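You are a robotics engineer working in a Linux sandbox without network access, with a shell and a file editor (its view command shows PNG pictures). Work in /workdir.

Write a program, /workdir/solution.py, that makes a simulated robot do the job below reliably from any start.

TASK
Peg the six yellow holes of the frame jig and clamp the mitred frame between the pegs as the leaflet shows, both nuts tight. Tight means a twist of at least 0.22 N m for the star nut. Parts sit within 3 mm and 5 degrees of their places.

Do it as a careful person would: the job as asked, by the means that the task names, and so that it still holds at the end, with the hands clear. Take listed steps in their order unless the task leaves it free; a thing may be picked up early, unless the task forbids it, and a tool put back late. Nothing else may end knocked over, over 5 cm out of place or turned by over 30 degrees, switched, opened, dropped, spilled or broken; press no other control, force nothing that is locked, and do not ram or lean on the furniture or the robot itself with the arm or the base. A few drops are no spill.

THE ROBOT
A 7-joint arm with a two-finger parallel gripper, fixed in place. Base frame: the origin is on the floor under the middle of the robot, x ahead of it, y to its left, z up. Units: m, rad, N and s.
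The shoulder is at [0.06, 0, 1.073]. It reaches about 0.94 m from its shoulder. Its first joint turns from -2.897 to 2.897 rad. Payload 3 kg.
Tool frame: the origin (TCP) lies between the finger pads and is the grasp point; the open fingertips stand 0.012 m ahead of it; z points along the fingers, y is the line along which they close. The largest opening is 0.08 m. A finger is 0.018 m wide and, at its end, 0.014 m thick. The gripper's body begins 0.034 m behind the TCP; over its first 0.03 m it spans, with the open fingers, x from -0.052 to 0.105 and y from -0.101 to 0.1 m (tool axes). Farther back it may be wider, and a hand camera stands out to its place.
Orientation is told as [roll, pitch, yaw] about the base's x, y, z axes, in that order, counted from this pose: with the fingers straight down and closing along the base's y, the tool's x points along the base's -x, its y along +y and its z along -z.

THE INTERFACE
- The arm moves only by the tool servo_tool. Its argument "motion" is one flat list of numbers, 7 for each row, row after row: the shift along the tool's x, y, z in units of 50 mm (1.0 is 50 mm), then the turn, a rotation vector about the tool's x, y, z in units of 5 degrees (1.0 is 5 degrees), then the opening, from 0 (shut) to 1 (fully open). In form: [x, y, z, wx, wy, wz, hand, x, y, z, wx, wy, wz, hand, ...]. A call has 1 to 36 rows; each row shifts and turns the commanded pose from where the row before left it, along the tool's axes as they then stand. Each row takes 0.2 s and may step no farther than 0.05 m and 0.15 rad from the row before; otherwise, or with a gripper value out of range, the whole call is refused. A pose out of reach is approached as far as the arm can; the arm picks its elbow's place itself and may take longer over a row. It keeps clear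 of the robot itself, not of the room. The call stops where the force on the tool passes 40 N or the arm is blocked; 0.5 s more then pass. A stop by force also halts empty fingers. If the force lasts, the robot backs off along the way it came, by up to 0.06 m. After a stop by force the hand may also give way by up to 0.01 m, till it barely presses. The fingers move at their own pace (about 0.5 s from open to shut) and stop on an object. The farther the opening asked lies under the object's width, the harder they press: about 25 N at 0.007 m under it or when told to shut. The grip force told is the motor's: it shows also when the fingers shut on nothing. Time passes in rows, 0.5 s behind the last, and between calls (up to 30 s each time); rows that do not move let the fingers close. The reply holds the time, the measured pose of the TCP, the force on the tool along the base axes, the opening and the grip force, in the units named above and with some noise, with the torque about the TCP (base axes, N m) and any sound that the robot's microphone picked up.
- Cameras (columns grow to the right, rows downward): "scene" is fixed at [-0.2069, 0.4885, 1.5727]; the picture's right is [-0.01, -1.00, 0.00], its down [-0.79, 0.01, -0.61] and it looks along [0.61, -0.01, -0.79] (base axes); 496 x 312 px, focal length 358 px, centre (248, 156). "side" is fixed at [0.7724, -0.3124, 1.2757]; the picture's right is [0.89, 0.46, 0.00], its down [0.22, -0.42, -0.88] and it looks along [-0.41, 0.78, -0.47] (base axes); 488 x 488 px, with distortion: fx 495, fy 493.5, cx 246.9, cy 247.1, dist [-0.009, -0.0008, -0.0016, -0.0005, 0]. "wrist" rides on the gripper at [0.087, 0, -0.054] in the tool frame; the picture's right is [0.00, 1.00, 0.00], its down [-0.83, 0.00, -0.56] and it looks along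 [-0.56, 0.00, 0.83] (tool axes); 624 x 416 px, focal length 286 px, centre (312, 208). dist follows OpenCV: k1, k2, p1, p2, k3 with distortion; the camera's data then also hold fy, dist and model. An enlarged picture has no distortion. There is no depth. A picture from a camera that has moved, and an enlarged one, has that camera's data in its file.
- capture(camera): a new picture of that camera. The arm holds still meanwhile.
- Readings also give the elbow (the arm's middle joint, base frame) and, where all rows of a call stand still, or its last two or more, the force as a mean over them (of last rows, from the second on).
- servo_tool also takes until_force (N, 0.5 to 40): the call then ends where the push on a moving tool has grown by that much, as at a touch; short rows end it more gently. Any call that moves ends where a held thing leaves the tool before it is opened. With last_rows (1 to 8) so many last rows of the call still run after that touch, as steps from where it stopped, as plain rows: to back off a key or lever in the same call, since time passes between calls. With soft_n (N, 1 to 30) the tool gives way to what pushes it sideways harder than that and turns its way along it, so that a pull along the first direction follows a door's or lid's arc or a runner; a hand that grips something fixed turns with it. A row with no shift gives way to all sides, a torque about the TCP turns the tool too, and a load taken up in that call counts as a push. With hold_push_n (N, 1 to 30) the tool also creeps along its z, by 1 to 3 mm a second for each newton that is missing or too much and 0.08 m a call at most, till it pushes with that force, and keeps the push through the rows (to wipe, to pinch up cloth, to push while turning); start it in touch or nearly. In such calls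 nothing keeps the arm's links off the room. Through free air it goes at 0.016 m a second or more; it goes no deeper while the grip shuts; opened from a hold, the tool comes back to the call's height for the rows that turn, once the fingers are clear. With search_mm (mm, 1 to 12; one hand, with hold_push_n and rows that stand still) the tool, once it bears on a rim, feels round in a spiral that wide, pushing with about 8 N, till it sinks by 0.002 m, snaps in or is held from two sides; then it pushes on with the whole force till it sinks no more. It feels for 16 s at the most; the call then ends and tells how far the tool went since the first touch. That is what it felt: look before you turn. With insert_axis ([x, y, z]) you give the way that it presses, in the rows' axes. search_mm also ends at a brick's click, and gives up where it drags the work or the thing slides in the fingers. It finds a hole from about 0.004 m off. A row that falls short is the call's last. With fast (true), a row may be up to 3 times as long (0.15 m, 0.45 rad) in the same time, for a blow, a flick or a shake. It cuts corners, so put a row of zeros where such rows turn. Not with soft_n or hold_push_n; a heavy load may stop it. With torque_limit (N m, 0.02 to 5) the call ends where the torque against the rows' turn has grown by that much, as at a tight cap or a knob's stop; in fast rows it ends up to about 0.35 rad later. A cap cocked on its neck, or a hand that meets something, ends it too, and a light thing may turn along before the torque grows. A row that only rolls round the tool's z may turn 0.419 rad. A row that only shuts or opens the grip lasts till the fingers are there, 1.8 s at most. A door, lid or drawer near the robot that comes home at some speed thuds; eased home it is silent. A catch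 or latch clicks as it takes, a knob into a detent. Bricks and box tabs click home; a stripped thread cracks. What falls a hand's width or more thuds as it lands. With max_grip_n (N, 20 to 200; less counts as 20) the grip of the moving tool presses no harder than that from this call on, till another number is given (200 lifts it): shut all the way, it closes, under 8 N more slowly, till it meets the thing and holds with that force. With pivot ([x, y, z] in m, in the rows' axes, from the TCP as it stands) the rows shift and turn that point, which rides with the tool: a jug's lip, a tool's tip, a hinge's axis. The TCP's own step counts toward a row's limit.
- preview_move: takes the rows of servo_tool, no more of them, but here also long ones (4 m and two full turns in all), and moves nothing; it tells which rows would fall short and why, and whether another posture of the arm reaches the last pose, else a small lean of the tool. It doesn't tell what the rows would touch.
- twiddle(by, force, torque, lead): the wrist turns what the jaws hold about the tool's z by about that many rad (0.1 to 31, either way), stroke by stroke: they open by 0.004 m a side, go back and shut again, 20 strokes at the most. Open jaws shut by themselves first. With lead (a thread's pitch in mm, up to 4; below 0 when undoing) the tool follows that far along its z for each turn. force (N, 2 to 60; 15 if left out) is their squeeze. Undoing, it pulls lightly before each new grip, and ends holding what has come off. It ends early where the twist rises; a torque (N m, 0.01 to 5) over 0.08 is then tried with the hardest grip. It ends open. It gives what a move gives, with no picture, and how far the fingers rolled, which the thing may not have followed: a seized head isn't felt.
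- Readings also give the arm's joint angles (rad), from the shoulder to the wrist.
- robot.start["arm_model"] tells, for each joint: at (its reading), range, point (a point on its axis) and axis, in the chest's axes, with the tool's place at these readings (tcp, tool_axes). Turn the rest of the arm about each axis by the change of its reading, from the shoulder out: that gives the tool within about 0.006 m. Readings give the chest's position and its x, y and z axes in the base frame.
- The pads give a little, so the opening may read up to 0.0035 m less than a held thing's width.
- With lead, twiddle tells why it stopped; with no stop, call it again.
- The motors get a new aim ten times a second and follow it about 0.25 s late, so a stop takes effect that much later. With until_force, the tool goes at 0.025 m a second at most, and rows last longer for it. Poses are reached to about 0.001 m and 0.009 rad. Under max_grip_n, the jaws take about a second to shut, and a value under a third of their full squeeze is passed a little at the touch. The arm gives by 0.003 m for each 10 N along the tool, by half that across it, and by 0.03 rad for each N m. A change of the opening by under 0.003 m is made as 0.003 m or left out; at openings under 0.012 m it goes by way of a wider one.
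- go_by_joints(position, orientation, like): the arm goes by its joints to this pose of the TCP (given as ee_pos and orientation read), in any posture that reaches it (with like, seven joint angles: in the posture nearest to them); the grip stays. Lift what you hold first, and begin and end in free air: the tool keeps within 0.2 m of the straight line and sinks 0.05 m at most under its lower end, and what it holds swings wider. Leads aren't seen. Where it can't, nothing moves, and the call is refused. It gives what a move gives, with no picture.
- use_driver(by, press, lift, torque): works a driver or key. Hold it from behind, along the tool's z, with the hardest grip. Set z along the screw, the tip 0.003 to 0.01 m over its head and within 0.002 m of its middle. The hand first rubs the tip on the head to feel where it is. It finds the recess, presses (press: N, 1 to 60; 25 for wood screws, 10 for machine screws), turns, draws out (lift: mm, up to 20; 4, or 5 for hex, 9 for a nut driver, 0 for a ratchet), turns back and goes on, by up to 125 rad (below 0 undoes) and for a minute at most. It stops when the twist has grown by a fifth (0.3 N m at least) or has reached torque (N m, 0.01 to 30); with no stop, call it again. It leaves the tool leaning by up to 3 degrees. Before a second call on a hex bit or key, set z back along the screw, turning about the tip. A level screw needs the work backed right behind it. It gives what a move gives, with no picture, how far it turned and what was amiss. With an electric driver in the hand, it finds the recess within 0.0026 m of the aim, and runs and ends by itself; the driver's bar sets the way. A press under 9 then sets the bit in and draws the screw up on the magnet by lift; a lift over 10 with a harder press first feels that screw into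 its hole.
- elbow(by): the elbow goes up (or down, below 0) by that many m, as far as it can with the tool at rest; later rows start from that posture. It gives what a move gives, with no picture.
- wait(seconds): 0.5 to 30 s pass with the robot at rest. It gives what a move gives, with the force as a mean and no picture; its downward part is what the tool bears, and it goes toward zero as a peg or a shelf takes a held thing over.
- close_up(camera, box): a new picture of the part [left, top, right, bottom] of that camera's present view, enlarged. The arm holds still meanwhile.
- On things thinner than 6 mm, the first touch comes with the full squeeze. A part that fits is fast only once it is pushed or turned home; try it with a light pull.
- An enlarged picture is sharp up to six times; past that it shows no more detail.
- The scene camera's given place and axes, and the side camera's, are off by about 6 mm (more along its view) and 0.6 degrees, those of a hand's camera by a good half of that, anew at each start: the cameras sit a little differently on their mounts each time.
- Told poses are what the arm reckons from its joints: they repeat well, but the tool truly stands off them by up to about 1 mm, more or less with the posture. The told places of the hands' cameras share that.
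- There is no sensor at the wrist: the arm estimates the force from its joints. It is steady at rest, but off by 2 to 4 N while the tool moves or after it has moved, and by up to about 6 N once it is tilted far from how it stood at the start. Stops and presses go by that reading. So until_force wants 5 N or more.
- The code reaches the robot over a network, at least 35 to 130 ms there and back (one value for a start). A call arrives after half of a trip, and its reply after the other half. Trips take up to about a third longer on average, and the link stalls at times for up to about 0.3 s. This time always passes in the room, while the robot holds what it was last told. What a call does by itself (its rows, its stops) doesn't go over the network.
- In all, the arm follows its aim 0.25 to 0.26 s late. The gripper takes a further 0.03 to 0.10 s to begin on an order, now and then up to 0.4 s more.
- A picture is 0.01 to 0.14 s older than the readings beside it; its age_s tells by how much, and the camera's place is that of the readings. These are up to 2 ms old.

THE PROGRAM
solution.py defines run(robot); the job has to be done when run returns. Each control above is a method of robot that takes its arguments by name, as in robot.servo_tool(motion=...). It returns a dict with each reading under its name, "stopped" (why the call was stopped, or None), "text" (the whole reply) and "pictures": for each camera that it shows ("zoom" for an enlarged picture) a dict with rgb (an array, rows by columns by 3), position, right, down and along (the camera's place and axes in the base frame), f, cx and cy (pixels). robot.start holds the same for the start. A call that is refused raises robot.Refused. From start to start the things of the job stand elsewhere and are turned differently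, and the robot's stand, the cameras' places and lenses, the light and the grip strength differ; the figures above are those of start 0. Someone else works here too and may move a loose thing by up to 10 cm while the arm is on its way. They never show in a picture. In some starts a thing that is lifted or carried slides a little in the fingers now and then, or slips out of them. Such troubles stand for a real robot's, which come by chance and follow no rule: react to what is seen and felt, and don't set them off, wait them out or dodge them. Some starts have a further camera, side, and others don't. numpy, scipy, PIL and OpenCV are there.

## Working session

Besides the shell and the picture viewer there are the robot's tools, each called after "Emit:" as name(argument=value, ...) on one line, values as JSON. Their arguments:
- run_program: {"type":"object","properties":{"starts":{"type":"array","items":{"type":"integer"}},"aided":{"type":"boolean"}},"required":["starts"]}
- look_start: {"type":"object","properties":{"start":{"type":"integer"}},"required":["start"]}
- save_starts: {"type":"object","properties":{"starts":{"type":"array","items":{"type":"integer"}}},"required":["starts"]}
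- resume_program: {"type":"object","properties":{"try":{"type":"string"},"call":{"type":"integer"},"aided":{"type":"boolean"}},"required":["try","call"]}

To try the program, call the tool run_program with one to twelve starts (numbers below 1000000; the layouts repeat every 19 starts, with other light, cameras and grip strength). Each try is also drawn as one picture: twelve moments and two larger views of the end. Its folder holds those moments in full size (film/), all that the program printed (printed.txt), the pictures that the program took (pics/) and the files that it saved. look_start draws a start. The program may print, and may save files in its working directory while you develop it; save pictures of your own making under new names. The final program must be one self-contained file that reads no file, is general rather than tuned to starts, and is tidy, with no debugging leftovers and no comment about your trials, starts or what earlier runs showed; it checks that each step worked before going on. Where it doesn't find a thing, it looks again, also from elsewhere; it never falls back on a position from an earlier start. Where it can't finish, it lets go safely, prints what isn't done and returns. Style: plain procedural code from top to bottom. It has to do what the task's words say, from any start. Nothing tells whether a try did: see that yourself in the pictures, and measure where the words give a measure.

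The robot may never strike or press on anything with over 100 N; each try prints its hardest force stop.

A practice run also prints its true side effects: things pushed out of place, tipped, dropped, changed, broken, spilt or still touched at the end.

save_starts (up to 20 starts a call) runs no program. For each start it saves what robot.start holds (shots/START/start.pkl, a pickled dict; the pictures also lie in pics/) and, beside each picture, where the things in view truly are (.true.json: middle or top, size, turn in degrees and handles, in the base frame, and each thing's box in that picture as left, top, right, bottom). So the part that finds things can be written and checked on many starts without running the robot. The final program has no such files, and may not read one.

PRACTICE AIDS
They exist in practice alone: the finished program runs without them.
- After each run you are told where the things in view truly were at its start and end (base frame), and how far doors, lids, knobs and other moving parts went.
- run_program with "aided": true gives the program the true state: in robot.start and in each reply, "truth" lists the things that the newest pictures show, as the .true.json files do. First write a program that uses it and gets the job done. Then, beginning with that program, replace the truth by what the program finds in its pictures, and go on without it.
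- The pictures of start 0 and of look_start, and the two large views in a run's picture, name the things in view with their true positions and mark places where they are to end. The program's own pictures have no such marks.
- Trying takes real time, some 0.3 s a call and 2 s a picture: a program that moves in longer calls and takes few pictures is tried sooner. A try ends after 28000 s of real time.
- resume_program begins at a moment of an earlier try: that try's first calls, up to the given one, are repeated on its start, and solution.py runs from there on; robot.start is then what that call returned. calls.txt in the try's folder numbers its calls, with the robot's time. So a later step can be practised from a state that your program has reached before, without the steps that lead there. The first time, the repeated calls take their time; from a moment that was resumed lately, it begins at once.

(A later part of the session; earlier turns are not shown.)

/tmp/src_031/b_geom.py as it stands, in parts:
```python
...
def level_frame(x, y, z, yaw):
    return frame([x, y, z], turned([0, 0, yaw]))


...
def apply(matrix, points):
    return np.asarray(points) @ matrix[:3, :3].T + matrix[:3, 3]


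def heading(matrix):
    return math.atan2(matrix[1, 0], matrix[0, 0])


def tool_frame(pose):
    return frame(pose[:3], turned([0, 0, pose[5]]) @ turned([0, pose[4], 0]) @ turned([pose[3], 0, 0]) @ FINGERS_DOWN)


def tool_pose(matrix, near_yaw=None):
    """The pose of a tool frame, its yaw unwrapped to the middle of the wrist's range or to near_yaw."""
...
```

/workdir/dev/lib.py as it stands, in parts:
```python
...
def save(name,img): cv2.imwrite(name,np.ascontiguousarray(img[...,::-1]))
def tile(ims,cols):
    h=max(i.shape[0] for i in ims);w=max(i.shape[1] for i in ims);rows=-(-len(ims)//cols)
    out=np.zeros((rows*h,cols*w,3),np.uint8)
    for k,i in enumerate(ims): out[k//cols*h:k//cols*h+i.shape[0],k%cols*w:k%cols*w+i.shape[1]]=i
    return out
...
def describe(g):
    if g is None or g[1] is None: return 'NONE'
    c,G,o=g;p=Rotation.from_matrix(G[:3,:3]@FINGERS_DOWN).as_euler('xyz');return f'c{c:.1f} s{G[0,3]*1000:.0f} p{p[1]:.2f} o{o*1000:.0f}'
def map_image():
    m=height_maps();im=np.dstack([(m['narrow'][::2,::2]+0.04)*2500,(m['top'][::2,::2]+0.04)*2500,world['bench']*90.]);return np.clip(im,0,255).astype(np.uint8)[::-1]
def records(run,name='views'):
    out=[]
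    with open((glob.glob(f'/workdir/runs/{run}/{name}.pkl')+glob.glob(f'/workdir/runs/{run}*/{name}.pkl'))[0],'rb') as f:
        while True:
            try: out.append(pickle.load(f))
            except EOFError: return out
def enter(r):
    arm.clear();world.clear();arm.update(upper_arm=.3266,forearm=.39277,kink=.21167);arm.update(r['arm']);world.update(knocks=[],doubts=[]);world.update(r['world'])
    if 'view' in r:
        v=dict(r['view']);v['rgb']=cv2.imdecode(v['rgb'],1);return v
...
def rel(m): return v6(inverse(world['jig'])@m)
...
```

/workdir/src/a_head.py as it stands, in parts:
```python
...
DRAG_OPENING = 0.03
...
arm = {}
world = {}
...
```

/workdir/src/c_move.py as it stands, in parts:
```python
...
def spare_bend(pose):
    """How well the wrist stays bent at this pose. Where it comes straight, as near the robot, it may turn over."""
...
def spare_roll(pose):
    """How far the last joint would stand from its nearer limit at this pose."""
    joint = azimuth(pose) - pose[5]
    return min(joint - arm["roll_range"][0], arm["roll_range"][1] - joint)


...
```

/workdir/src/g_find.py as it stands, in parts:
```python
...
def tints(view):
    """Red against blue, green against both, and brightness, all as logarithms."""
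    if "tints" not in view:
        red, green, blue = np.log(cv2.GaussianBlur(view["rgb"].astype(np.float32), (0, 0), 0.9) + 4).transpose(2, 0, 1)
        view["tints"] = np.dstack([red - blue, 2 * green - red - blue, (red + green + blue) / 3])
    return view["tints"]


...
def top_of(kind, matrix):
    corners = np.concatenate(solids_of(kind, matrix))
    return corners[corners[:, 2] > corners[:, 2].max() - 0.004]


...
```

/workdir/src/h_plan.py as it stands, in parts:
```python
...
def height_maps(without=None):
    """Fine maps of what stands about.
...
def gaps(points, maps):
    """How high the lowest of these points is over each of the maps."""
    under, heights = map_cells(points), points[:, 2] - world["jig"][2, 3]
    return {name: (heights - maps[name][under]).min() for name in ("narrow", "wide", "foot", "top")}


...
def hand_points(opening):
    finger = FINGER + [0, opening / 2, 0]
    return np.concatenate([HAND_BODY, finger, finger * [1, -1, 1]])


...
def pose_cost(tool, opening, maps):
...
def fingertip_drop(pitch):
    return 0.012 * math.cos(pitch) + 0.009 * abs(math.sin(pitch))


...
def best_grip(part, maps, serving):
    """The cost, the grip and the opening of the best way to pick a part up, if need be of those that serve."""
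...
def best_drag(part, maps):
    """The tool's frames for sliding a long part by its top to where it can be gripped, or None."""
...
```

```bash
cd /workdir && cat src/j_act.py
```

```text
# ---------------------------------------------------------------- handling a part

def feel_down(*goals):
    """Move slowly through the poses, the last bit slower still, and stop at a touch. Tells whether there was none."""
    before, last = [arm["aim"], *goals][-2:]
    way = np.linalg.norm((last - before)[:3])
    creep = [last + (before - last) * left / way for left in (0.006, 0.004, 0.002) if left < way]
    arrived = move(*goals[:-1], *creep, last, step=0.005, until_force=TOUCH, pressing=True)
    check_hold()
    return arrived


def downward():
    return (tool_frame(arm["pose"])[:3, :3].T @ [0, 0, -1]).tolist()


def press_down(rows, **options):
    """Bear straight down for a while, so that a part that has caught or is aslant in the fingers settles."""
    move(rest=rows, insert_axis=downward(), pressing=True, **options)
    arm["aim"] = arm["pose"].copy()
    check_hold()


def came_down(pose, slack):
    """Tells whether the tool has come to within this slack of a pose's height, if need be by pressing."""
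    if arm["pose"][2] > pose[2] + slack:
        press_down(8, hold_push_n=PRESS)
    return arm["pose"][2] < pose[2] + slack


def rise():
    go(raised(arm["aim"], HOVER), step=0.025)


def approach(part, offset, opening):
    """Come over a loose part and look at it closely. Gives the pose of the tool at this offset from it."""
    travel(raised(tool_pose(part["frame"] @ offset), HOVER), opening)
    if not confirm(part, [capture()], 0.004):
        if not confirm(part, views_round(part["frame"][:3, 3], 0.25, 3), 0.004):
            give_up_on(part)
            raise Trouble(f"the {part['kind']} is not where it was")
        travel(raised(tool_pose(part["frame"] @ offset), HOVER), opening)
    pose = tool_pose(part["frame"] @ offset, arm["aim"][5])
    go(raised(pose, HOVER - 0.01))
    return pose


def pick(part, grip, opening):
    kind = part["kind"]
    pose = approach(part, grip, opening)
    if not feel_down(pose):
        world["knocks"].append(pose)
        rise()
        raise Trouble(f"the fingers came down on something at the {kind}")
    if part["astray"]:
        move(hand=0, rest=5, soft_n=TOUCH, pressing=True)
        arm["aim"] = arm["pose"].copy()
    set_fingers(0)
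    if abs(arm["opening"] - grip_width(kind, grip)) > 0.004:
        world["knocks"].append(pose)
        give_up_on(part)
        set_fingers(opening)
        rise()
        raise Trouble(f"the fingers did not close on the {kind}")
    off = inverse(part["frame"] @ grip) @ tool_frame(arm["pose"])
    part.update(grip=grip @ nudge([off[0, 3], 0, off[2, 3], 0, off[0, 2], 0]), home=part["frame"], frame=None, seat=None)
    arm["held"] = part
    rise()


def let_go(part, matrix, seat=None):
    part.update(frame=matrix, seat=seat, astray=False)
    arm["held"] = None
    set_fingers(max(arm["opening"], grip_width(part["kind"], part["grip"]) + RELEASE_PLAY))
    rise()


def carrying_pose(part, matrix, step=(0, 0, 0, 0, 0, 0)):
    """The pose that brings the held part to a frame, or to this step from it."""
    return tool_pose(matrix @ nudge(step) @ part["grip"], arm["aim"][5])


def put_down(part, matrix):
    travel(raised(tool_pose(matrix @ part["grip"]), HOVER))
    look_at_hold(part)
    pose = carrying_pose(part, matrix)
    go(raised(pose, HOVER - 0.01))
    feel_down(raised(pose, -0.001))
    if not came_down(pose, 0.007):
        world["knocks"].append(pose)
        rise()
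        raise Trouble(f"something is in the way where the {part['kind']} was to be put down")
    let_go(part, matrix)


def spot_for(part, grip, rotation, maps, near):
    """A place on the bench where a part that is held and turned so can be put down and then be handled well, or None."""
    kind, best = part["kind"], (6, None)
    spots = (matrix for matrix in resting_spots(kind, resting_frame(kind, rotation), maps, near)
             if pose_cost(matrix @ grip, grip_width(kind, grip) + RELEASE_PLAY, maps) < 1.2)
    for matrix in itertools.islice(spots, 40):
        settled = dict(kind=kind, frame=frame(matrix[:3, 3]) if kind in ROUND and matrix[2, 2] > 0.8 else matrix)
        best = min(best, (best_grip(settled, maps, True)[0], matrix), key=lambda option: option[0])
        if best[0] < 1.3:
            break
    return best[1]


def drag(part, tools):
    """Press the fingertips on a part and slide it by moving them through these frames."""
    pose = approach(part, inverse(part["frame"]) @ tools[0], DRAG_OPENING)
    forget(part)
    slid = feel_down(raised(pose, 0.003))
    if slid:
        press_down(8, hold_push_n=PRESS)
        way = [arm["aim"] + np.r_[(tool - tools[0])[:3, 3], 0, 0, 0] for tool in tools[1:]]
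        slid = arm["pose"][2] > pose[2] - 0.004 and move(*way, step=0.003, hold_push_n=PRESS, insert_axis=downward(), pressing=True)
    if not slid:
        world["knocks"].append(pose)
    arm["aim"] = arm["pose"].copy()
    rise()
    look_again(arm["pose"])


def roll_over(part, grip, opening):
    """Lay a long part flat. The hand can roll that far only beyond the bench's edge. Tells whether there was room."""
    frames = rolling_frames(part, grip, height_maps(part))
    if frames is None:
        return False
    pick(part, grip, opening)
    travel(raised(tool_pose(frames[0] @ part["grip"]), HOVER))
    poses = [carrying_pose(part, matrix) for matrix in frames[:-1]]
    go(*[raised(pose, 0.018) for pose in poses], step=0.02)
    feel_down(raised(poses[-1], -0.001))
    set_fingers(grip_width(part["kind"], grip) + 0.02)
    part.update(frame=frames[-1], astray=False)
    arm["held"] = None
    back = tool_pose(tool_frame(arm["aim"]) @ frame([0, 0, -0.035]), arm["aim"][5])
    go(back, back, raised(back, 0.13), raised(poses[0], 0.13), step=0.025)
    look_again(part["frame"][:3, 3])
    return True


def stand_up(part, grip, opening):
    """Turn a fallen round part towards upright, as far as the hand can swing over the bench. Tells whether there was room."""
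    tilt = math.acos(np.clip(part["frame"][2, 2], -1, 1))
    pitch = max(LOWEST_PITCH, tool_pose(part["frame"] @ grip)[4] - tilt)
    rotation = (tool_frame([0, 0, 0, 0, pitch, 0]) @ inverse(grip))[:3, :3]
    spot = spot_for(part, grip, rotation, height_maps(part), part["frame"][:3, 3])
    if spot is not None:
        pick(part, grip, opening)
        put_down(part, spot)
        forget(part)
        look_again(spot[:3, 3])
    return spot is not None


def swivel(part, maps):
    """Turn a fallen round part on the spot, by closing the fingers on it askew. Tells whether there was room."""
    options = []
    for turn in (0.35, -0.35, 0.65, -0.65):
        matrix = frame(part["frame"][:3, 3], turned([0, 0, turn]) @ part["frame"][:3, :3])
        cost, grip, _ = best_grip(dict(part, frame=matrix), maps, False)
        if grip is not None:
            askew = inverse(part["frame"]) @ matrix @ grip
            width = 2 * np.abs(apply(inverse(askew), SHAPES[part["kind"]]["points"])[:, 1]).max()
            opening, extra = widest_opening(width, matrix @ grip, maps)
            options.append((cost + extra + abs(turn), askew, min(opening, FULL_OPENING)))
    cost, askew, opening = min(options, key=lambda option: option[0], default=(math.inf, None, None))
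    if cost == math.inf:
        return False
    pose = approach(part, askew, opening)
    forget(part)
    if feel_down(pose):
        set_fingers(0)
        set_fingers(arm["opening"] + RELEASE_PLAY)
    else:
        world["knocks"].append(pose)
    rise()
    look_again(pose)
    return True


def bring_out(part):
    """Move a part that cannot be handled well to where it can. Tells whether there was a way."""
    maps = height_maps(part)
    cost, grip, opening = best_grip(part, maps, False)
    slides = part["kind"] not in ROUND and part["frame"][2, 3] < world["jig"][2, 3] - PLATE_HEIGHT + 0.014
    tools = best_drag(part, maps) if cost > 3 and slides else None
    if tools:
        drag(part, tools)
        return True
    if grip is None:
        return part["kind"] in ROUND and not upright(part) and swivel(part, maps)
    spot = spot_for(part, grip, lie_of(part), maps, part["frame"][:3, 3])
    if spot is not None:
        pick(part, grip, opening)
        put_down(part, spot)
    return spot is not None


# ---------------------------------------------------------------- seating a part

def lower_long_tube(part, target):
    """Come down a little inside the two pegs, then push the tube against them. Tells whether it came down."""
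    inside = carrying_pose(part, target, [0, 0.001, 0, 0, 0, 0])
    go(raised(inside, HOVER - 0.01))
    feel_down(inside)
    if not came_down(inside, 0.0055):
        return False
    beside = at_height(carrying_pose(part, target, [0, -0.0012, 0, 0, 0, 0]), arm["aim"][2] + 0.0005)
    move(beside, step=0.0008, until_force=TOUCH, pressing=True)
    return True


def lower_short_tube(part, target):
    """Dip each end in turn and push its mitre home, then let the other end follow. Tells whether the tube came down."""
    def dipped(end, along, height, tilt=0.14):
        return carrying_pose(part, target, [along * end, -0.0004, height, 0, tilt * end, 0])

    near = math.copysign(1, part["grip"][0, 3])
    ends = [end for end in (-near, near) if spare_reach(dipped(end, 0, 0.04)) > 0.004] or [near]
    go(dipped(ends[0], -0.005, 0.043))
    for end in ends:
        if end != ends[0]:
            go(dipped(-end, 0, 0.02), dipped(-end, 0, 0.032), dipped(end, -0.005, 0.032), step=0.01)
        feel_down(dipped(end, -0.005, 0.02))
        if arm["pose"][2] > dipped(end, 0, 0.024)[2]:
            return False
        move(dipped(end, 0.0023, 0.02), step=0.0012, rest=1, pressing=True)
    bottom = dipped(end, 0.0003, -0.0005, 0)
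    feel_down(dipped(end, 0.0015, 0.013, 0.01), dipped(end, 0.0005, 0.012, 0), bottom)
    return came_down(bottom, 0.006)


def lower_onto(part, target):
    """Bring a peg down into its hole, or a bridge or a nut over its stud, feeling for it if need be."""
    pose = raised(carrying_pose(part, target), THREAD_RUN * (part["kind"] == "nut"))
    go(at_height(pose, carrying_pose(part, target)[2] + HOVER - 0.015))
    feel_down(raised(pose, -0.001))
    if arm["pose"][2] > pose[2] + 0.003:
        press_down(3, hold_push_n=TOUCH, search_mm=4)
    return came_down(pose, 0.004)


def twiddle(**options):
    """Turn a nut till the wrist has a reason to stop. Gives that reason and how far the fingers rolled."""
    rolled = 0
    for _ in range(6):
        reply = note(arm["robot"].twiddle(**options))
        rolled += abs(reply["fingers rolled"])
        if reply["stopped"] and "force" not in reply["stopped"]:
            break
    arm.update(aim=arm["pose"].copy(), hand=arm["opening"])
    return reply["stopped"] or "", rolled


def tighten(part):
    """Run the held nut down its stud till the wrist feels it tight. One that jams early or never grips is taken off again."""
    reason, rolled = twiddle(by=31, lead=THREAD_PITCH_MM, torque=NUT_TWIST)
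    part["tight"] = "torque" in reason and rolled > LEAST_ROLL
    if not part["tight"]:
        twiddle(by=-31, lead=-THREAD_PITCH_MM, torque=2 * NUT_TWIST)
        if arm["opening"] < SHAPES["nut"]["length"] + 0.002:
            arm["hand"] = 0
            rise()
            raise Trouble("the nut did not take the thread")


def put_in(part):
    """Carry the held part to its seat, put it in, and look that it is there."""
    kind, maps = part["kind"], height_maps()
    lower = {"long tube": lower_long_tube, "short tube": lower_short_tube}.get(kind, lower_onto)
    _, number, place = best_seat(kind, part["grip"], maps)
    for _ in range(3):
        if pose_cost(world["jig"] @ place @ part["grip"], SHAPES[kind]["width"] + RELEASE_PLAY, maps) == math.inf:
            break
        travel(raised(tool_pose(world["jig"] @ place @ part["grip"]), HOVER))
        before = part["grip"]
        target = look_at_hold(part) @ place
        if displacement(kind, inverse(before), inverse(part["grip"])) < 0.004:
            if lower(part, target):
                if kind == "nut":
                    tighten(part)
                let_go(part, target, number)
                if kind != "nut":
                    check_seat(part, views_round(target[:3, 3], 0.2, 1) if kind == "long tube" else [capture()])
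                return
            rise()
            if kind.endswith("tube"):
                break
    part["refusals"] = part.get("refusals", 0) + 1
    if kind == "short tube" and part["refusals"] % 2 == 0:
        loosen(*seated("long tube"))
    raise Trouble(f"the {kind} would not go into its place")


def seen_in_seat(part, views):
    """The frame of a part in or by its seat as the views show its upper half, or None.

    A tube whose mitres are both joined shows no ends and cannot slide.
    """
    def upper(_, points):
        return points[:, 2] > part["frame"][2, 3]

    kind, solids, best = part["kind"], higher(known_solids(part)[2:], part["frame"]), (FAINT, None)
    tube, slides = "tube" in kind, kind == "long tube" and len(seated("short tube")) < 2
    spread = [1e-6 if tube and not slides else 0.005, 0.005, 0.0002, 1e-6, 1e-6, 1e-6 if kind == "peg" else 0.3]
    ends = ((0, 0), (0.004, 0.004), (0, 0.005), (0.005, 0), (0.004, 0.009), (0.009, 0.004)) if tube else ((0, 0),)
    for (left, right), along in itertools.product(ends if views else (), (0, -0.005, 0.005, -0.01, 0.01) if slides else (0,)):
        guess = part["frame"] @ level_frame(along, (left + right) / 2, 0, (right - left) / SHAPES[kind]["length"])
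        matrix, support, _ = fit_part(views, kind, guess, guess, spread, (6, 3, 2), solids, in_sight=upper)
        if slides:
            support = (support + fit_part(views, kind, matrix, matrix, [1e-6] * 6, (2,), solids, 0, upper)[1]) / 2
        best = max(best, (support - 10 * displacement(kind, guess, part["frame"]), matrix), key=lambda fit: fit[0])
        if best[0] > SURE:
            break
    return best[1]


def sits_right(part, views):
    """Tells whether the views show the part in its seat."""
    matrix = seen_in_seat(part, views)
    if matrix is None:
        return False
    off = inverse(jig_in(views[0], []) @ seat_frames(part["kind"])[part["seat"]]) @ matrix
    askew = 0 if part["kind"] in ROUND else abs(off[1, 3]) + abs(off[1, 0]) * SHAPES[part["kind"]]["length"] / 2
    return np.linalg.norm(off[:2, 3]) < 0.0026 and askew < 0.0036


def loosen(*parts):
    """Count seated parts of one kind as astray, and with them the parts that lie on them or between their mitres."""
    kinds = {"long tube": ("short tube", "bridge"), "short tube": ("bridge",)}.get(parts[0]["kind"], ())
    for part in itertools.chain(parts, *map(seated, kinds)):
        part.update(seat=None, astray=True)


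def check_seat(part, views):
    """Where the views do not show a part in its seat, look from more sides; if it is not there, it counts as loose again."""
    if sits_right(part, views):
        return
    views = views_round(part["frame"][:3, 3], 0.22, 3)
    matrix = seen_in_seat(part, views)
    half_hidden = matrix is None and "tube" in part["kind"] and seated("bridge")
    if not (half_hidden or sits_right(part, views)):
        loosen(part)
        part["frame"] = matrix
        if matrix is None:
            forget(part)
        raise Trouble(f"the {part['kind']} is not in its place")


def free_bridges():
    return [bridge for bridge in seated("bridge") if all(nut["seat"] != bridge["seat"] for nut in seated("nut"))]


def check_frame():
    """Look that the tubes and bridges are still in their seats, as far as no nut clamps them yet."""
    free = free_bridges() + ([] if seated("nut") else seated("short tube") + seated("long tube"))
    views = views_round(world["jig"][:3, 3], 0.25, 3) if free else []
    for part in free:
        check_seat(part, views)


# ---------------------------------------------------------------- the job

def fit_next(kind):
    """Seat the handiest loose part of this kind, or set it upright, or bring an awkward one out."""
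    loose = [part for part in world["parts"] if part["kind"] == kind and part["seat"] is None]
    loose = [part for part in loose if part["astray"]] or loose
    if not loose:
        raise Trouble(f"a {kind} is missing")
    (cost, *plan), part = min(((best_grip(part, height_maps(part), True), part) for part in loose), key=lambda entry: entry[0][0])
    if cost > 4 and any(map(bring_out, loose)):
        return
    if cost == math.inf:
        in_frame = (np.abs(apply(inverse(world["jig"]), part["frame"][:3, 3])) < [0.07, 0.045, 0.04]).all()
        if in_frame and free_bridges():
            loosen(*free_bridges())
        else:
            give_up_on(part)
        raise Trouble(f"there is no way to grip a {kind}")
    if seats_at_once(part):
        pick(part, *plan)
        put_in(part)
    elif not (stand_up if kind in ROUND else roll_over)(part, *plan):
        raise Trouble(f"there is no room to set a {kind} upright")


def empty_hand():
    part = arm["held"]
    if part:
        spot = spot_for(part, part["grip"], lie_of(dict(part, frame=part["home"])), height_maps(), arm["pose"])
        put_down(part, part["home"] if spot is None else spot)


def next_step():
    """Take a part that has gone astray off the work, or check the work, or go on with the first kind that is not done."""
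    kind = next(filter(free_seats, SHAPES))
    strays = [part for part in world["parts"] if part["astray"] and not (part["kind"] == kind and kind in ROUND)]
    if strays:
        strays.sort(key=lambda part: -part["frame"][2, 3] - 0.004 * (part["kind"] == "short tube"))
        if not any(map(bring_out, strays)):
            give_up_on(strays[0])
            raise Trouble(f"there is no way to take up a {strays[0]['kind']} that has gone astray")
    elif world["checked"] != kind:
        check_frame()
        world["checked"] = kind
    else:
        fit_next(kind)


def recover():
    """After a trouble: get clear, put down what is held, and see how things lie now."""
    place = arm["pose"].copy()
    if place[2] < world["jig"][2, 3] + 0.07:
        move(raised(arm["aim"], HOVER), step=0.025)
    empty_hand()
    look_again(place)
    world["checked"] = None


def assemble():
    """Take step after step till all parts are seated, or till too many steps have brought no headway."""
    fewest, idle, troubled = math.inf, 0, False
    while idle <= PATIENCE and any(map(free_seats, SHAPES)):
        try:
            if troubled:
                recover()
            troubled = False
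            next_step()
        except (Trouble, arm["robot"].Refused) as trouble:
            print(f"Trying again: {trouble}.")
            troubled = True
        left = sum(len(free_seats(kind)) for kind in SHAPES)
        fewest, idle = min(fewest, left), 0 if left < fewest else idle + 1


def shortcomings():
    """What is not as the job asks, by a last look from three sides and by what the wrist felt at the nuts."""
    views, faults = views_round(world["jig"][:3, 3], 0.25, 3), []
    for kind in SHAPES:
        count = sum(sits_right(part, views) for part in seated(kind))
        if count < SHAPES[kind]["count"]:
            faults.append(f"{count} of {SHAPES[kind]['count']} {kind}s are seen in place")
    return faults + ["a nut is not tight" for nut in seated("nut") if not nut["tight"]]


def run(robot):
    meet_robot(robot)
    try:
        survey()
        assemble()
        empty_hand()
        faults = shortcomings()
    except (Trouble, robot.Refused) as trouble:
        faults = [str(trouble)]
    if arm["held"]:
        home = tool_pose(arm["held"]["home"] @ arm["held"]["grip"])
        move(at_height(arm["aim"], home[2] + 0.12), raised(home, 0.12))
        move(at_height(arm["aim"], home[2] - 0.002), step=0.005, until_force=TOUCH)
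        set_fingers(arm["opening"] + RELEASE_PLAY)
    move(at_height(arm["aim"], max(arm["aim"][2], robot.start["ee_pos"][2] - 0.08)))
    print(f"Not done: {'; '.join(faults)}." if faults else "The frame is clamped in the jig and both nuts are tight.")
```

```bash
cd /workdir && cat dev/lib.py dev/a2.py; cat dev/ed.py; cat build.sh
```

```text
import sys,pickle,time,glob,json;sys.path.insert(0,'/workdir')
for f in sorted(glob.glob('/workdir/src/[a-y]_*.py')): exec(compile(open(f).read(),f,'exec'))
from tr import truth
np.set_printoptions(suppress=True,linewidth=200)
def load_survey(i):
    p=sorted(glob.glob(f'/workdir/runs/*_start{i}/survey.pkl'))[-1]
    d=pickle.load(open(p,'rb'));arm.clear();world.clear();arm.update(d['arm']);return d
def true_jig(i):
    T=truth(i%19);P=np.array([t['centre'] for t in T if 'peg' in t['name']]);yaw=[t['yaw'] for t in T if 'peg' in t['name']][0]
    K=level_frame(*P.mean(0)[:2],0,np.radians(yaw));return K@frame([0.195,0.02,0.78])
def save(name,img): cv2.imwrite(name,np.ascontiguousarray(img[...,::-1]))
def tile(ims,cols):
    h=max(i.shape[0] for i in ims);w=max(i.shape[1] for i in ims);rows=-(-len(ims)//cols)
    out=np.zeros((rows*h,cols*w,3),np.uint8)
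    for k,i in enumerate(ims): out[k//cols*h:k//cols*h+i.shape[0],k%cols*w:k%cols*w+i.shape[1]]=i
    return out
KIND={'locating peg':'peg','long mitred tube':'long tube','short mitred tube':'short tube','clamp bridge':'bridge','star nut':'nut'}
def true_parts(T):
    return [(KIND[t['name']],level_frame(*t['centre'],np.radians(t['yaw']+(90 if t['name'] in('clamp bridge','star nut') else 0)))) for t in T if t['name'] in KIND]
def overlay(view,items,zoom=3,crop=None,gamma=0.7):
    im=cv2.resize((255*(view['rgb']/255)**gamma).astype(np.uint8),None,fx=zoom,fy=zoom,interpolation=cv2.INTER_CUBIC)
    for kind,m in items:
        e=jig_edges() if kind=='jig' else edges_of(kind)(view,m)
        for u,v in (project(view,apply(m,e[:,:3]))+0.5)*zoom-0.5:
            if abs(u)<1e4 and abs(v)<1e4: cv2.circle(im,(int(round(u)),int(round(v))),1 if zoom>3 else 0,(0,255,0),-1)
    if crop:
        x,y,h=crop;x=int(np.clip(x,h,624-h));y=int(np.clip(y,h,416-h));im=im[(y-h)*zoom:(y+h)*zoom,(x-h)*zoom:(x+h)*zoom]
    return im
def setup(i):
    d=load_survey(i);J,M=calibrate(d['views'],d['jig']);arm['mount']=M
    for v in d['views']: v['camera']=v['told']@M
    world.update(jig=J,parts=[],knocks=[]);learn_wood(d['views']);return d['views']
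PERIOD={'peg':1e-6,'nut':math.pi/3,'bridge':math.pi}
def compare(kind,m,TP):
    t=min((x for k,x in TP if k==kind),key=lambda x:np.linalg.norm(x[:3,3]-m[:3,3]))
    return np.r_[(m[:3,3]-t[:3,3])*1000,np.degrees(wrap(heading(m)-heading(t),PERIOD.get(kind,2*math.pi)))]
def describe(g):
    if g is None or g[1] is None: return 'NONE'
    c,G,o=g;p=Rotation.from_matrix(G[:3,:3]@FINGERS_DOWN).as_euler('xyz');return f'c{c:.1f} s{G[0,3]*1000:.0f} p{p[1]:.2f} o{o*1000:.0f}'
def map_image():
    m=height_maps();im=np.dstack([(m['narrow'][::2,::2]+0.04)*2500,(m['top'][::2,::2]+0.04)*2500,world['bench']*90.]);return np.clip(im,0,255).astype(np.uint8)[::-1]
def records(run,name='views'):
    out=[]
    with open((glob.glob(f'/workdir/runs/{run}/{name}.pkl')+glob.glob(f'/workdir/runs/{run}*/{name}.pkl'))[0],'rb') as f:
        while True:
            try: out.append(pickle.load(f))
            except EOFError: return out
def enter(r):
    arm.clear();world.clear();arm.update(upper_arm=.3266,forearm=.39277,kink=.21167);arm.update(r['arm']);world.update(knocks=[],doubts=[]);world.update(r['world'])
    if 'view' in r:
        v=dict(r['view']);v['rgb']=cv2.imdecode(v['rgb'],1);return v
def v6(m): return np.r_[m[:3,3]*1000,np.degrees(Rotation.from_matrix(m[:3,:3]).as_rotvec())].round(1)
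def truth_rel(r,J,word=''):
    return [(t['name'][:5],*(apply(inverse(J),t['centre'])*1000).round(1).tolist(),round(t['yaw']-math.degrees(heading(J))),t['tilt']) for t in r['truth'] or [] if word in t['name'] and t['name'] in KIND]
def held_frame(v): return v['tool']@inverse(arm['held']['grip'])
def run_survey(run):
    RR=records(run);views=[enter(r) for r in RR[:8]];enter(records(run,'states')[0]);world.pop('rack',None);world.pop('clutter',None)
    for v in views: v['camera']=v['told']@arm['mount']
    world['parts']=[];return views
def rel(m): return v6(inverse(world['jig'])@m)
RUNS=['010_start0']+[f'011_start{i}' for i in range(1,5)]+[f'020_start{i}' for i in range(5,15)]
def true_of(r,kind,m):
    ts=[t for t in r['truth'] or [] if KIND.get(t['name'])==kind]
    return min(ts,key=lambda t:np.linalg.norm(t['centre']-m[:3,3])) if ts else None
exec(open('dev/lib.py').read())
S=[s for s in records(sys.argv[1],'states') if s['n']==int(sys.argv[2])][-1];enter(S)
for part in [p for p in world['parts'] if p['kind']==sys.argv[3] and p['seat'] is None]:
    maps=height_maps(part);print(rel(part['frame']),part['astray'],describe(best_grip(part,maps,True)),describe(best_grip(part,maps,False)))
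    for grip,cost,serves in grips(part):
        tool=part['frame']@grip;pose=tool_pose(tool);w=grip_width(part['kind'],grip)
        if len(sys.argv)>4: print(pose[3:].round(2),round(cost,2),serves,'reach',round(spare_reach(pose),3),round(spare_reach(raised(pose,HOVER)),3),'roll',round(spare_roll(pose),2),{k:round(float(v),3) for k,v in gaps(apply(tool,hand_points(w+0.005)),maps).items()})
save('/tmp/a.png',map_image())
def sub(p,a,b):
    p='/workdir/src/'+p;s=open(p).read();assert s.count(a)>=1,(p,a);open(p,'w').write(s.replace(a,b))
def func(p,name,new):
    """replace top-level function name in file p by new text ('' deletes)"""
    import re
    p='/workdir/src/'+p;s=open(p).read()
    m=re.search(r'^def '+name+r'\(.*?(?=\n\n\n|\n*\Z)',s,re.S|re.M);assert m,name
    s=s[:m.start()]+new.strip('\n')+s[m.end():] if new else s[:m.start()].rstrip('\n')+s[m.end():]
    open(p,'w').write(s)
#!/bin/bash
# build.sh [options-dict]  -> solution.py with the dev hook; build.sh final -> without
cd /workdir
cat src/[a-y]_*.py > solution.py
if [ "$1" != final ]; then python - "${1:-dict()}" >> solution.py <<'P'
import sys;print(open('dev/hook.py').read().replace('%OPTIONS%',sys.argv[1]))
P
fi
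python dev/lint.py; wc -l solution.py
```

```bash
cd /workdir && cat > /tmp/t1.py <<'E'
exec(open('dev/lib.py').read())
S=[s for s in records('049_start37','states') if s['n']==834][-1];enter(S)
for part in [p for p in world['parts'] if p['kind']=='bridge' and p['seat'] is None]:
    maps=height_maps(part);print(rel(part['frame']),part['astray'],describe(best_grip(part,maps,True)),describe(best_grip(part,maps,False)))
    kind='bridge'
    top = level_frame(*part["frame"][:2, 3], top_of(kind, part["frame"])[:, 2].max(), heading(part["frame"]))
    for pitch in (0, 0.3, -0.2, 0.5):
        for yaw in (math.pi / 2, -math.pi / 2):
            tool=top @ tool_frame([0, 0, fingertip_drop(pitch), 0, pitch, yaw]);pose=tool_pose(tool)
            print(pitch,round(yaw,1),pose_cost(tool, DRAG_OPENING, maps),round(spare_roll(pose),2),round(spare_bend(pose),2),{k:round(float(v),3) for k,v in gaps(apply(tool,hand_points(DRAG_OPENING)),maps).items()})
    print(best_drag(part,maps))
save('/tmp/a.png',cv2.resize(map_image(),None,fx=1.5,fy=1.5))
S=records('049_start37','states')[0];enter(S)
for p in world['parts']: print(p['kind'],rel(p['frame']))
E
python /tmp/t1.py; grep -n "SURVEY" -A14 runs/049_start37/log.txt | head -30 | cut -c1-160
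```

```text
34:[60 t82] SURVEY (644.9 41 779.8 0 0 -90) mount (2.5 -0.8 -6 -0.3 0.3 0.1) missing ['nut'] 12.4s
35-[60 t82] NEXT peg real 124
36-[60 t82] NEXT peg real 124
37-[60 t82] PICK peg (-194.7 100.1 -8.2 0 0 0) grip (0 0 13 0 0 135) 0.041
38-[61 t82]     servo 9  [0.7453, 0.2361, 0.8343] [0.0, 0.004, 0.784] F [0.5, -0.5, -0.6] T [0.23, -0.03, 0.1] o 0.041 J [0.31, 0.83, 0.02, 1.43, -0.02, 0.88, -
39-[62 t89] CONFIRM peg 1 True (0.1 -0.8 0.2 0 0 0) 0.91 [0.95 0.82]
40-[63 t89]     servo 1  [0.7439, 0.2354, 0.8248] [0.0, 0.002, 0.784] F [0.8, 0.5, 1.3] T [0.07, 0.05, 0.07] o 0.041 J [0.31, 0.85, 0.02, 1.44, -0.03, 0.86, -0.
41-[64 t90]     servo 10 {'until_force': 8} [0.7441, 0.2356, 0.7847] [0.0, 0.002, 0.784] F [0.2, -0.4, 1.0] T [0.24, -0.04, 0.05] o 0.041 J [0.31, 0.92, 0.02, 1
42-[65 t93]     servo 1  [0.7443, 0.2356, 0.7845] [0.0, 0.002, 0.784] F [1.3, 0.4, 2.6] T [0.05, -0.04, 0.19] o 0.0248 J [0.31, 0.92, 0.02, 1.41, -0.03, 0.81, -
43-[66 t94]     servo 3  [0.7445, 0.2346, 0.8338] [0.0, 0.004, 0.784] F [-0.5, -1.5, -1.9] T [0.18, 0.03, -0.05] o 0.0248 J [0.31, 0.83, 0.03, 1.44, -0.03, 0.88
44-[67 t95]     servo 5  [0.7197, 0.0907, 0.8508] [0.0, 0.004, 0.784] F [0.6, 1.6, -1.4] T [-0.09, 0.25, -0.14] o 0.0248 J [0.13, 0.63, 0.01, 1.74, -0.02, 0.76,
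45-[68 t97] HOLD peg (-0.8 -0.1 -0.8 0.3 0.2 0) fits 1 0.99 0.99 jig (0.2 -0.4 0 0 0 0) part (-50.7 75 57.7 0.2 0.1 0) 
46-[69 t97]     servo 1  [0.7201, 0.0896, 0.8358] [0.0, 0.009, 0.783] F [-1.0, -0.7, -2.2] T [-0.01, -0.2, 0.01] o 0.0248 J [0.12, 0.66, 0.01, 1.74, -0.02, 0.75
47-[70 t98]     servo 9 {'until_force': 8} [0.7201, 0.0901, 0.8007] [0.002, 0.009, 0.783] F [0.0, -0.6, 0.1] T [0.31, 0.05, 0.2] o 0.0248 J [0.14, 0.73, -0.01, 
48-[71 t100]     servo 1  [0.7191, 0.0896, 0.8] [0.002, 0.009, 0.783] F [-1.5, 0.6, -0.3] T [0.06, -0.3, 0.2] o 0.0306 J [0.14, 0.73, -0.01, 1.73, 0.0, 0.69, -0Traceback (most recent call last):
  File "/tmp/t1.py", line 2, in <module>
    S=[s for s in records('049_start37','states') if s['n']==834][-1];enter(S)
      ~~~~~~~~~~~~~~~~~~~~~~~~~~~~~~~~~~~~~~~~~~~~~~~~~~~~~~~~~~~^^^^
IndexError: list index out of range
```

View /tmp/a.png

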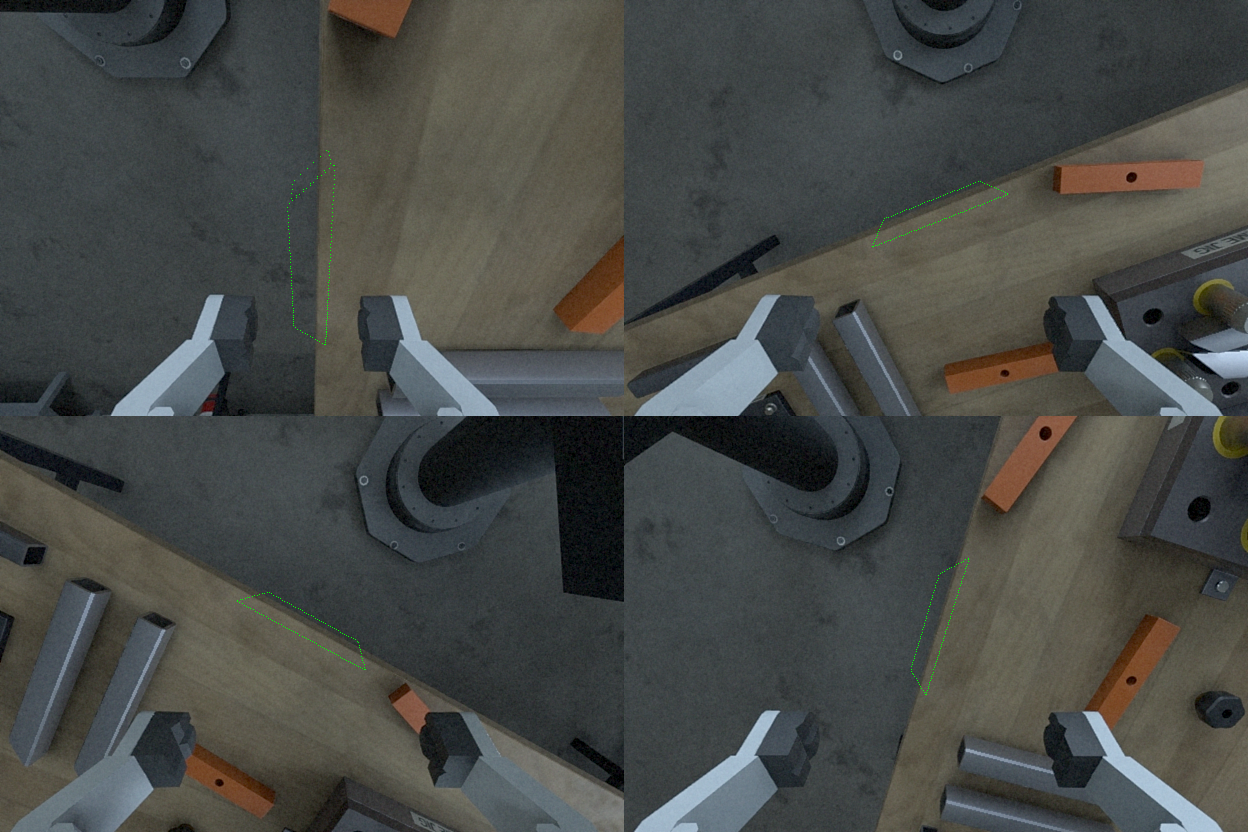

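```bash
cd /workdir && sed -i "s/s\['n'\]==834/s['n']==399/" /tmp/t1.py && python /tmp/t1.py
```

```text
[ -20.6 -132.3  -32.3   -0.    -0.   159.3] False NONE NONE
0 1.6 inf 1.0 0.23 {'narrow': -0.012, 'wide': -0.012, 'foot': 0.016, 'top': 0.016}
0 -1.6 5.308243456624099 1.58 0.23 {'narrow': 0.016, 'wide': 0.005, 'foot': 0.016, 'top': -0.196}
0.3 1.6 6.698222607045418 1.0 -0.35 {'narrow': 0.016, 'wide': 0.016, 'foot': 0.016, 'top': -0.173}
0.3 -1.6 inf 1.58 0.51 {'narrow': -0.018, 'wide': -0.018, 'foot': 0.016, 'top': -0.167}
-0.2 1.6 inf 1.0 0.41 {'narrow': -0.032, 'wide': -0.032, 'foot': 0.016, 'top': 0.016}
-0.2 -1.6 6.5283597963221505 1.58 -0.15 {'narrow': 0.016, 'wide': 0.016, 'foot': 0.016, 'top': -0.216}
0.5 1.6 11.719024893911996 1.0 -0.75 {'narrow': 0.016, 'wide': 0.016, 'foot': 0.016, 'top': -0.192}
0.5 -1.6 inf 1.58 0.71 {'narrow': -0.024, 'wide': -0.024, 'foot': 0.016, 'top': 0.016}
None
peg [-194.8 -140.1   -8.6   -0.     0.    -0. ]
peg [-194.8  -92.    -8.5   -0.    -0.    -0. ]
peg [-194.8  -44.    -8.4   -0.    -0.     0. ]
peg [-194.8   52.1   -8.3    0.    -0.     0. ]
peg [-194.8    4.1   -8.4   -0.     0.    -0. ]
peg [-194.7  100.1   -8.2    0.     0.     0. ]
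bridge [ -20.5 -132.4  -32.5    0.     0.   159.3]
bridge [252.6 -67.7 -32.4   0.   -0.  125.3]
short tube [-269.1  -80.6  -30.9   -0.    -0.    91. ]
short tube [-261.7 -200.7  -29.7   -0.     0.  -174.5]
long tube [-299.3   86.6  -30.8   -0.    -0.    79. ]
long tube [-241.8   85.7  -30.7   -0.    -0.    91.1]
nut [300.5  65.6 -29.    0.   -0.   10.9]
```

View /tmp/a.png

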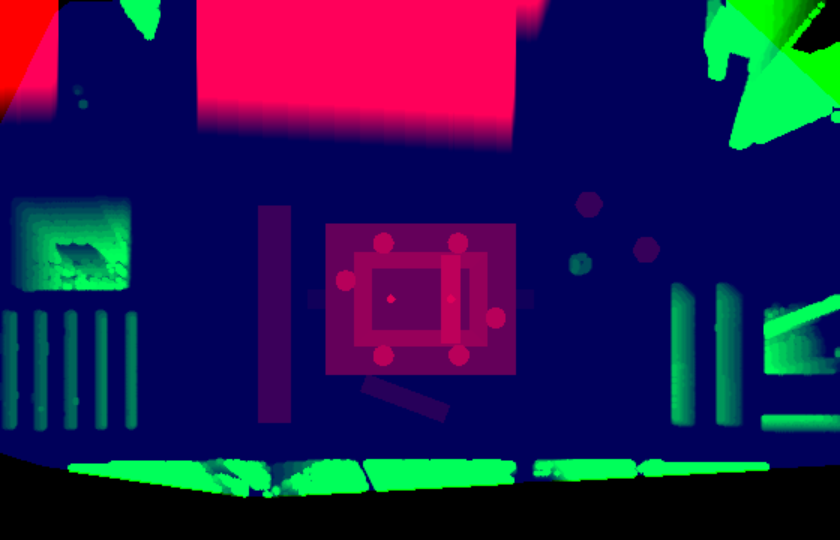

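```bash
cd /workdir && cat > /tmp/t2.py <<'E'
exec(open('dev/lib.py').read())
run=sys.argv[1];RR=records(run);views=[enter(r) for r in RR[:10]];enter(records(run,'states')[0])
print(world['wood'])
ims=[]
for k in (0,2,6):
    v=views[k];v['camera']=v['told']@arm['mount']
    w=(tints(v)-world['wood'])
    ims+=[v['rgb'],np.clip(np.dstack([128+w[...,0]*300]*3),0,255).astype(np.uint8)]
save('/tmp/a.png',tile(ims,2))
E
python /tmp/t2.py 049_start37
```

```text
[ 1.2209239  -0.10432379  4.2725334 ]
```

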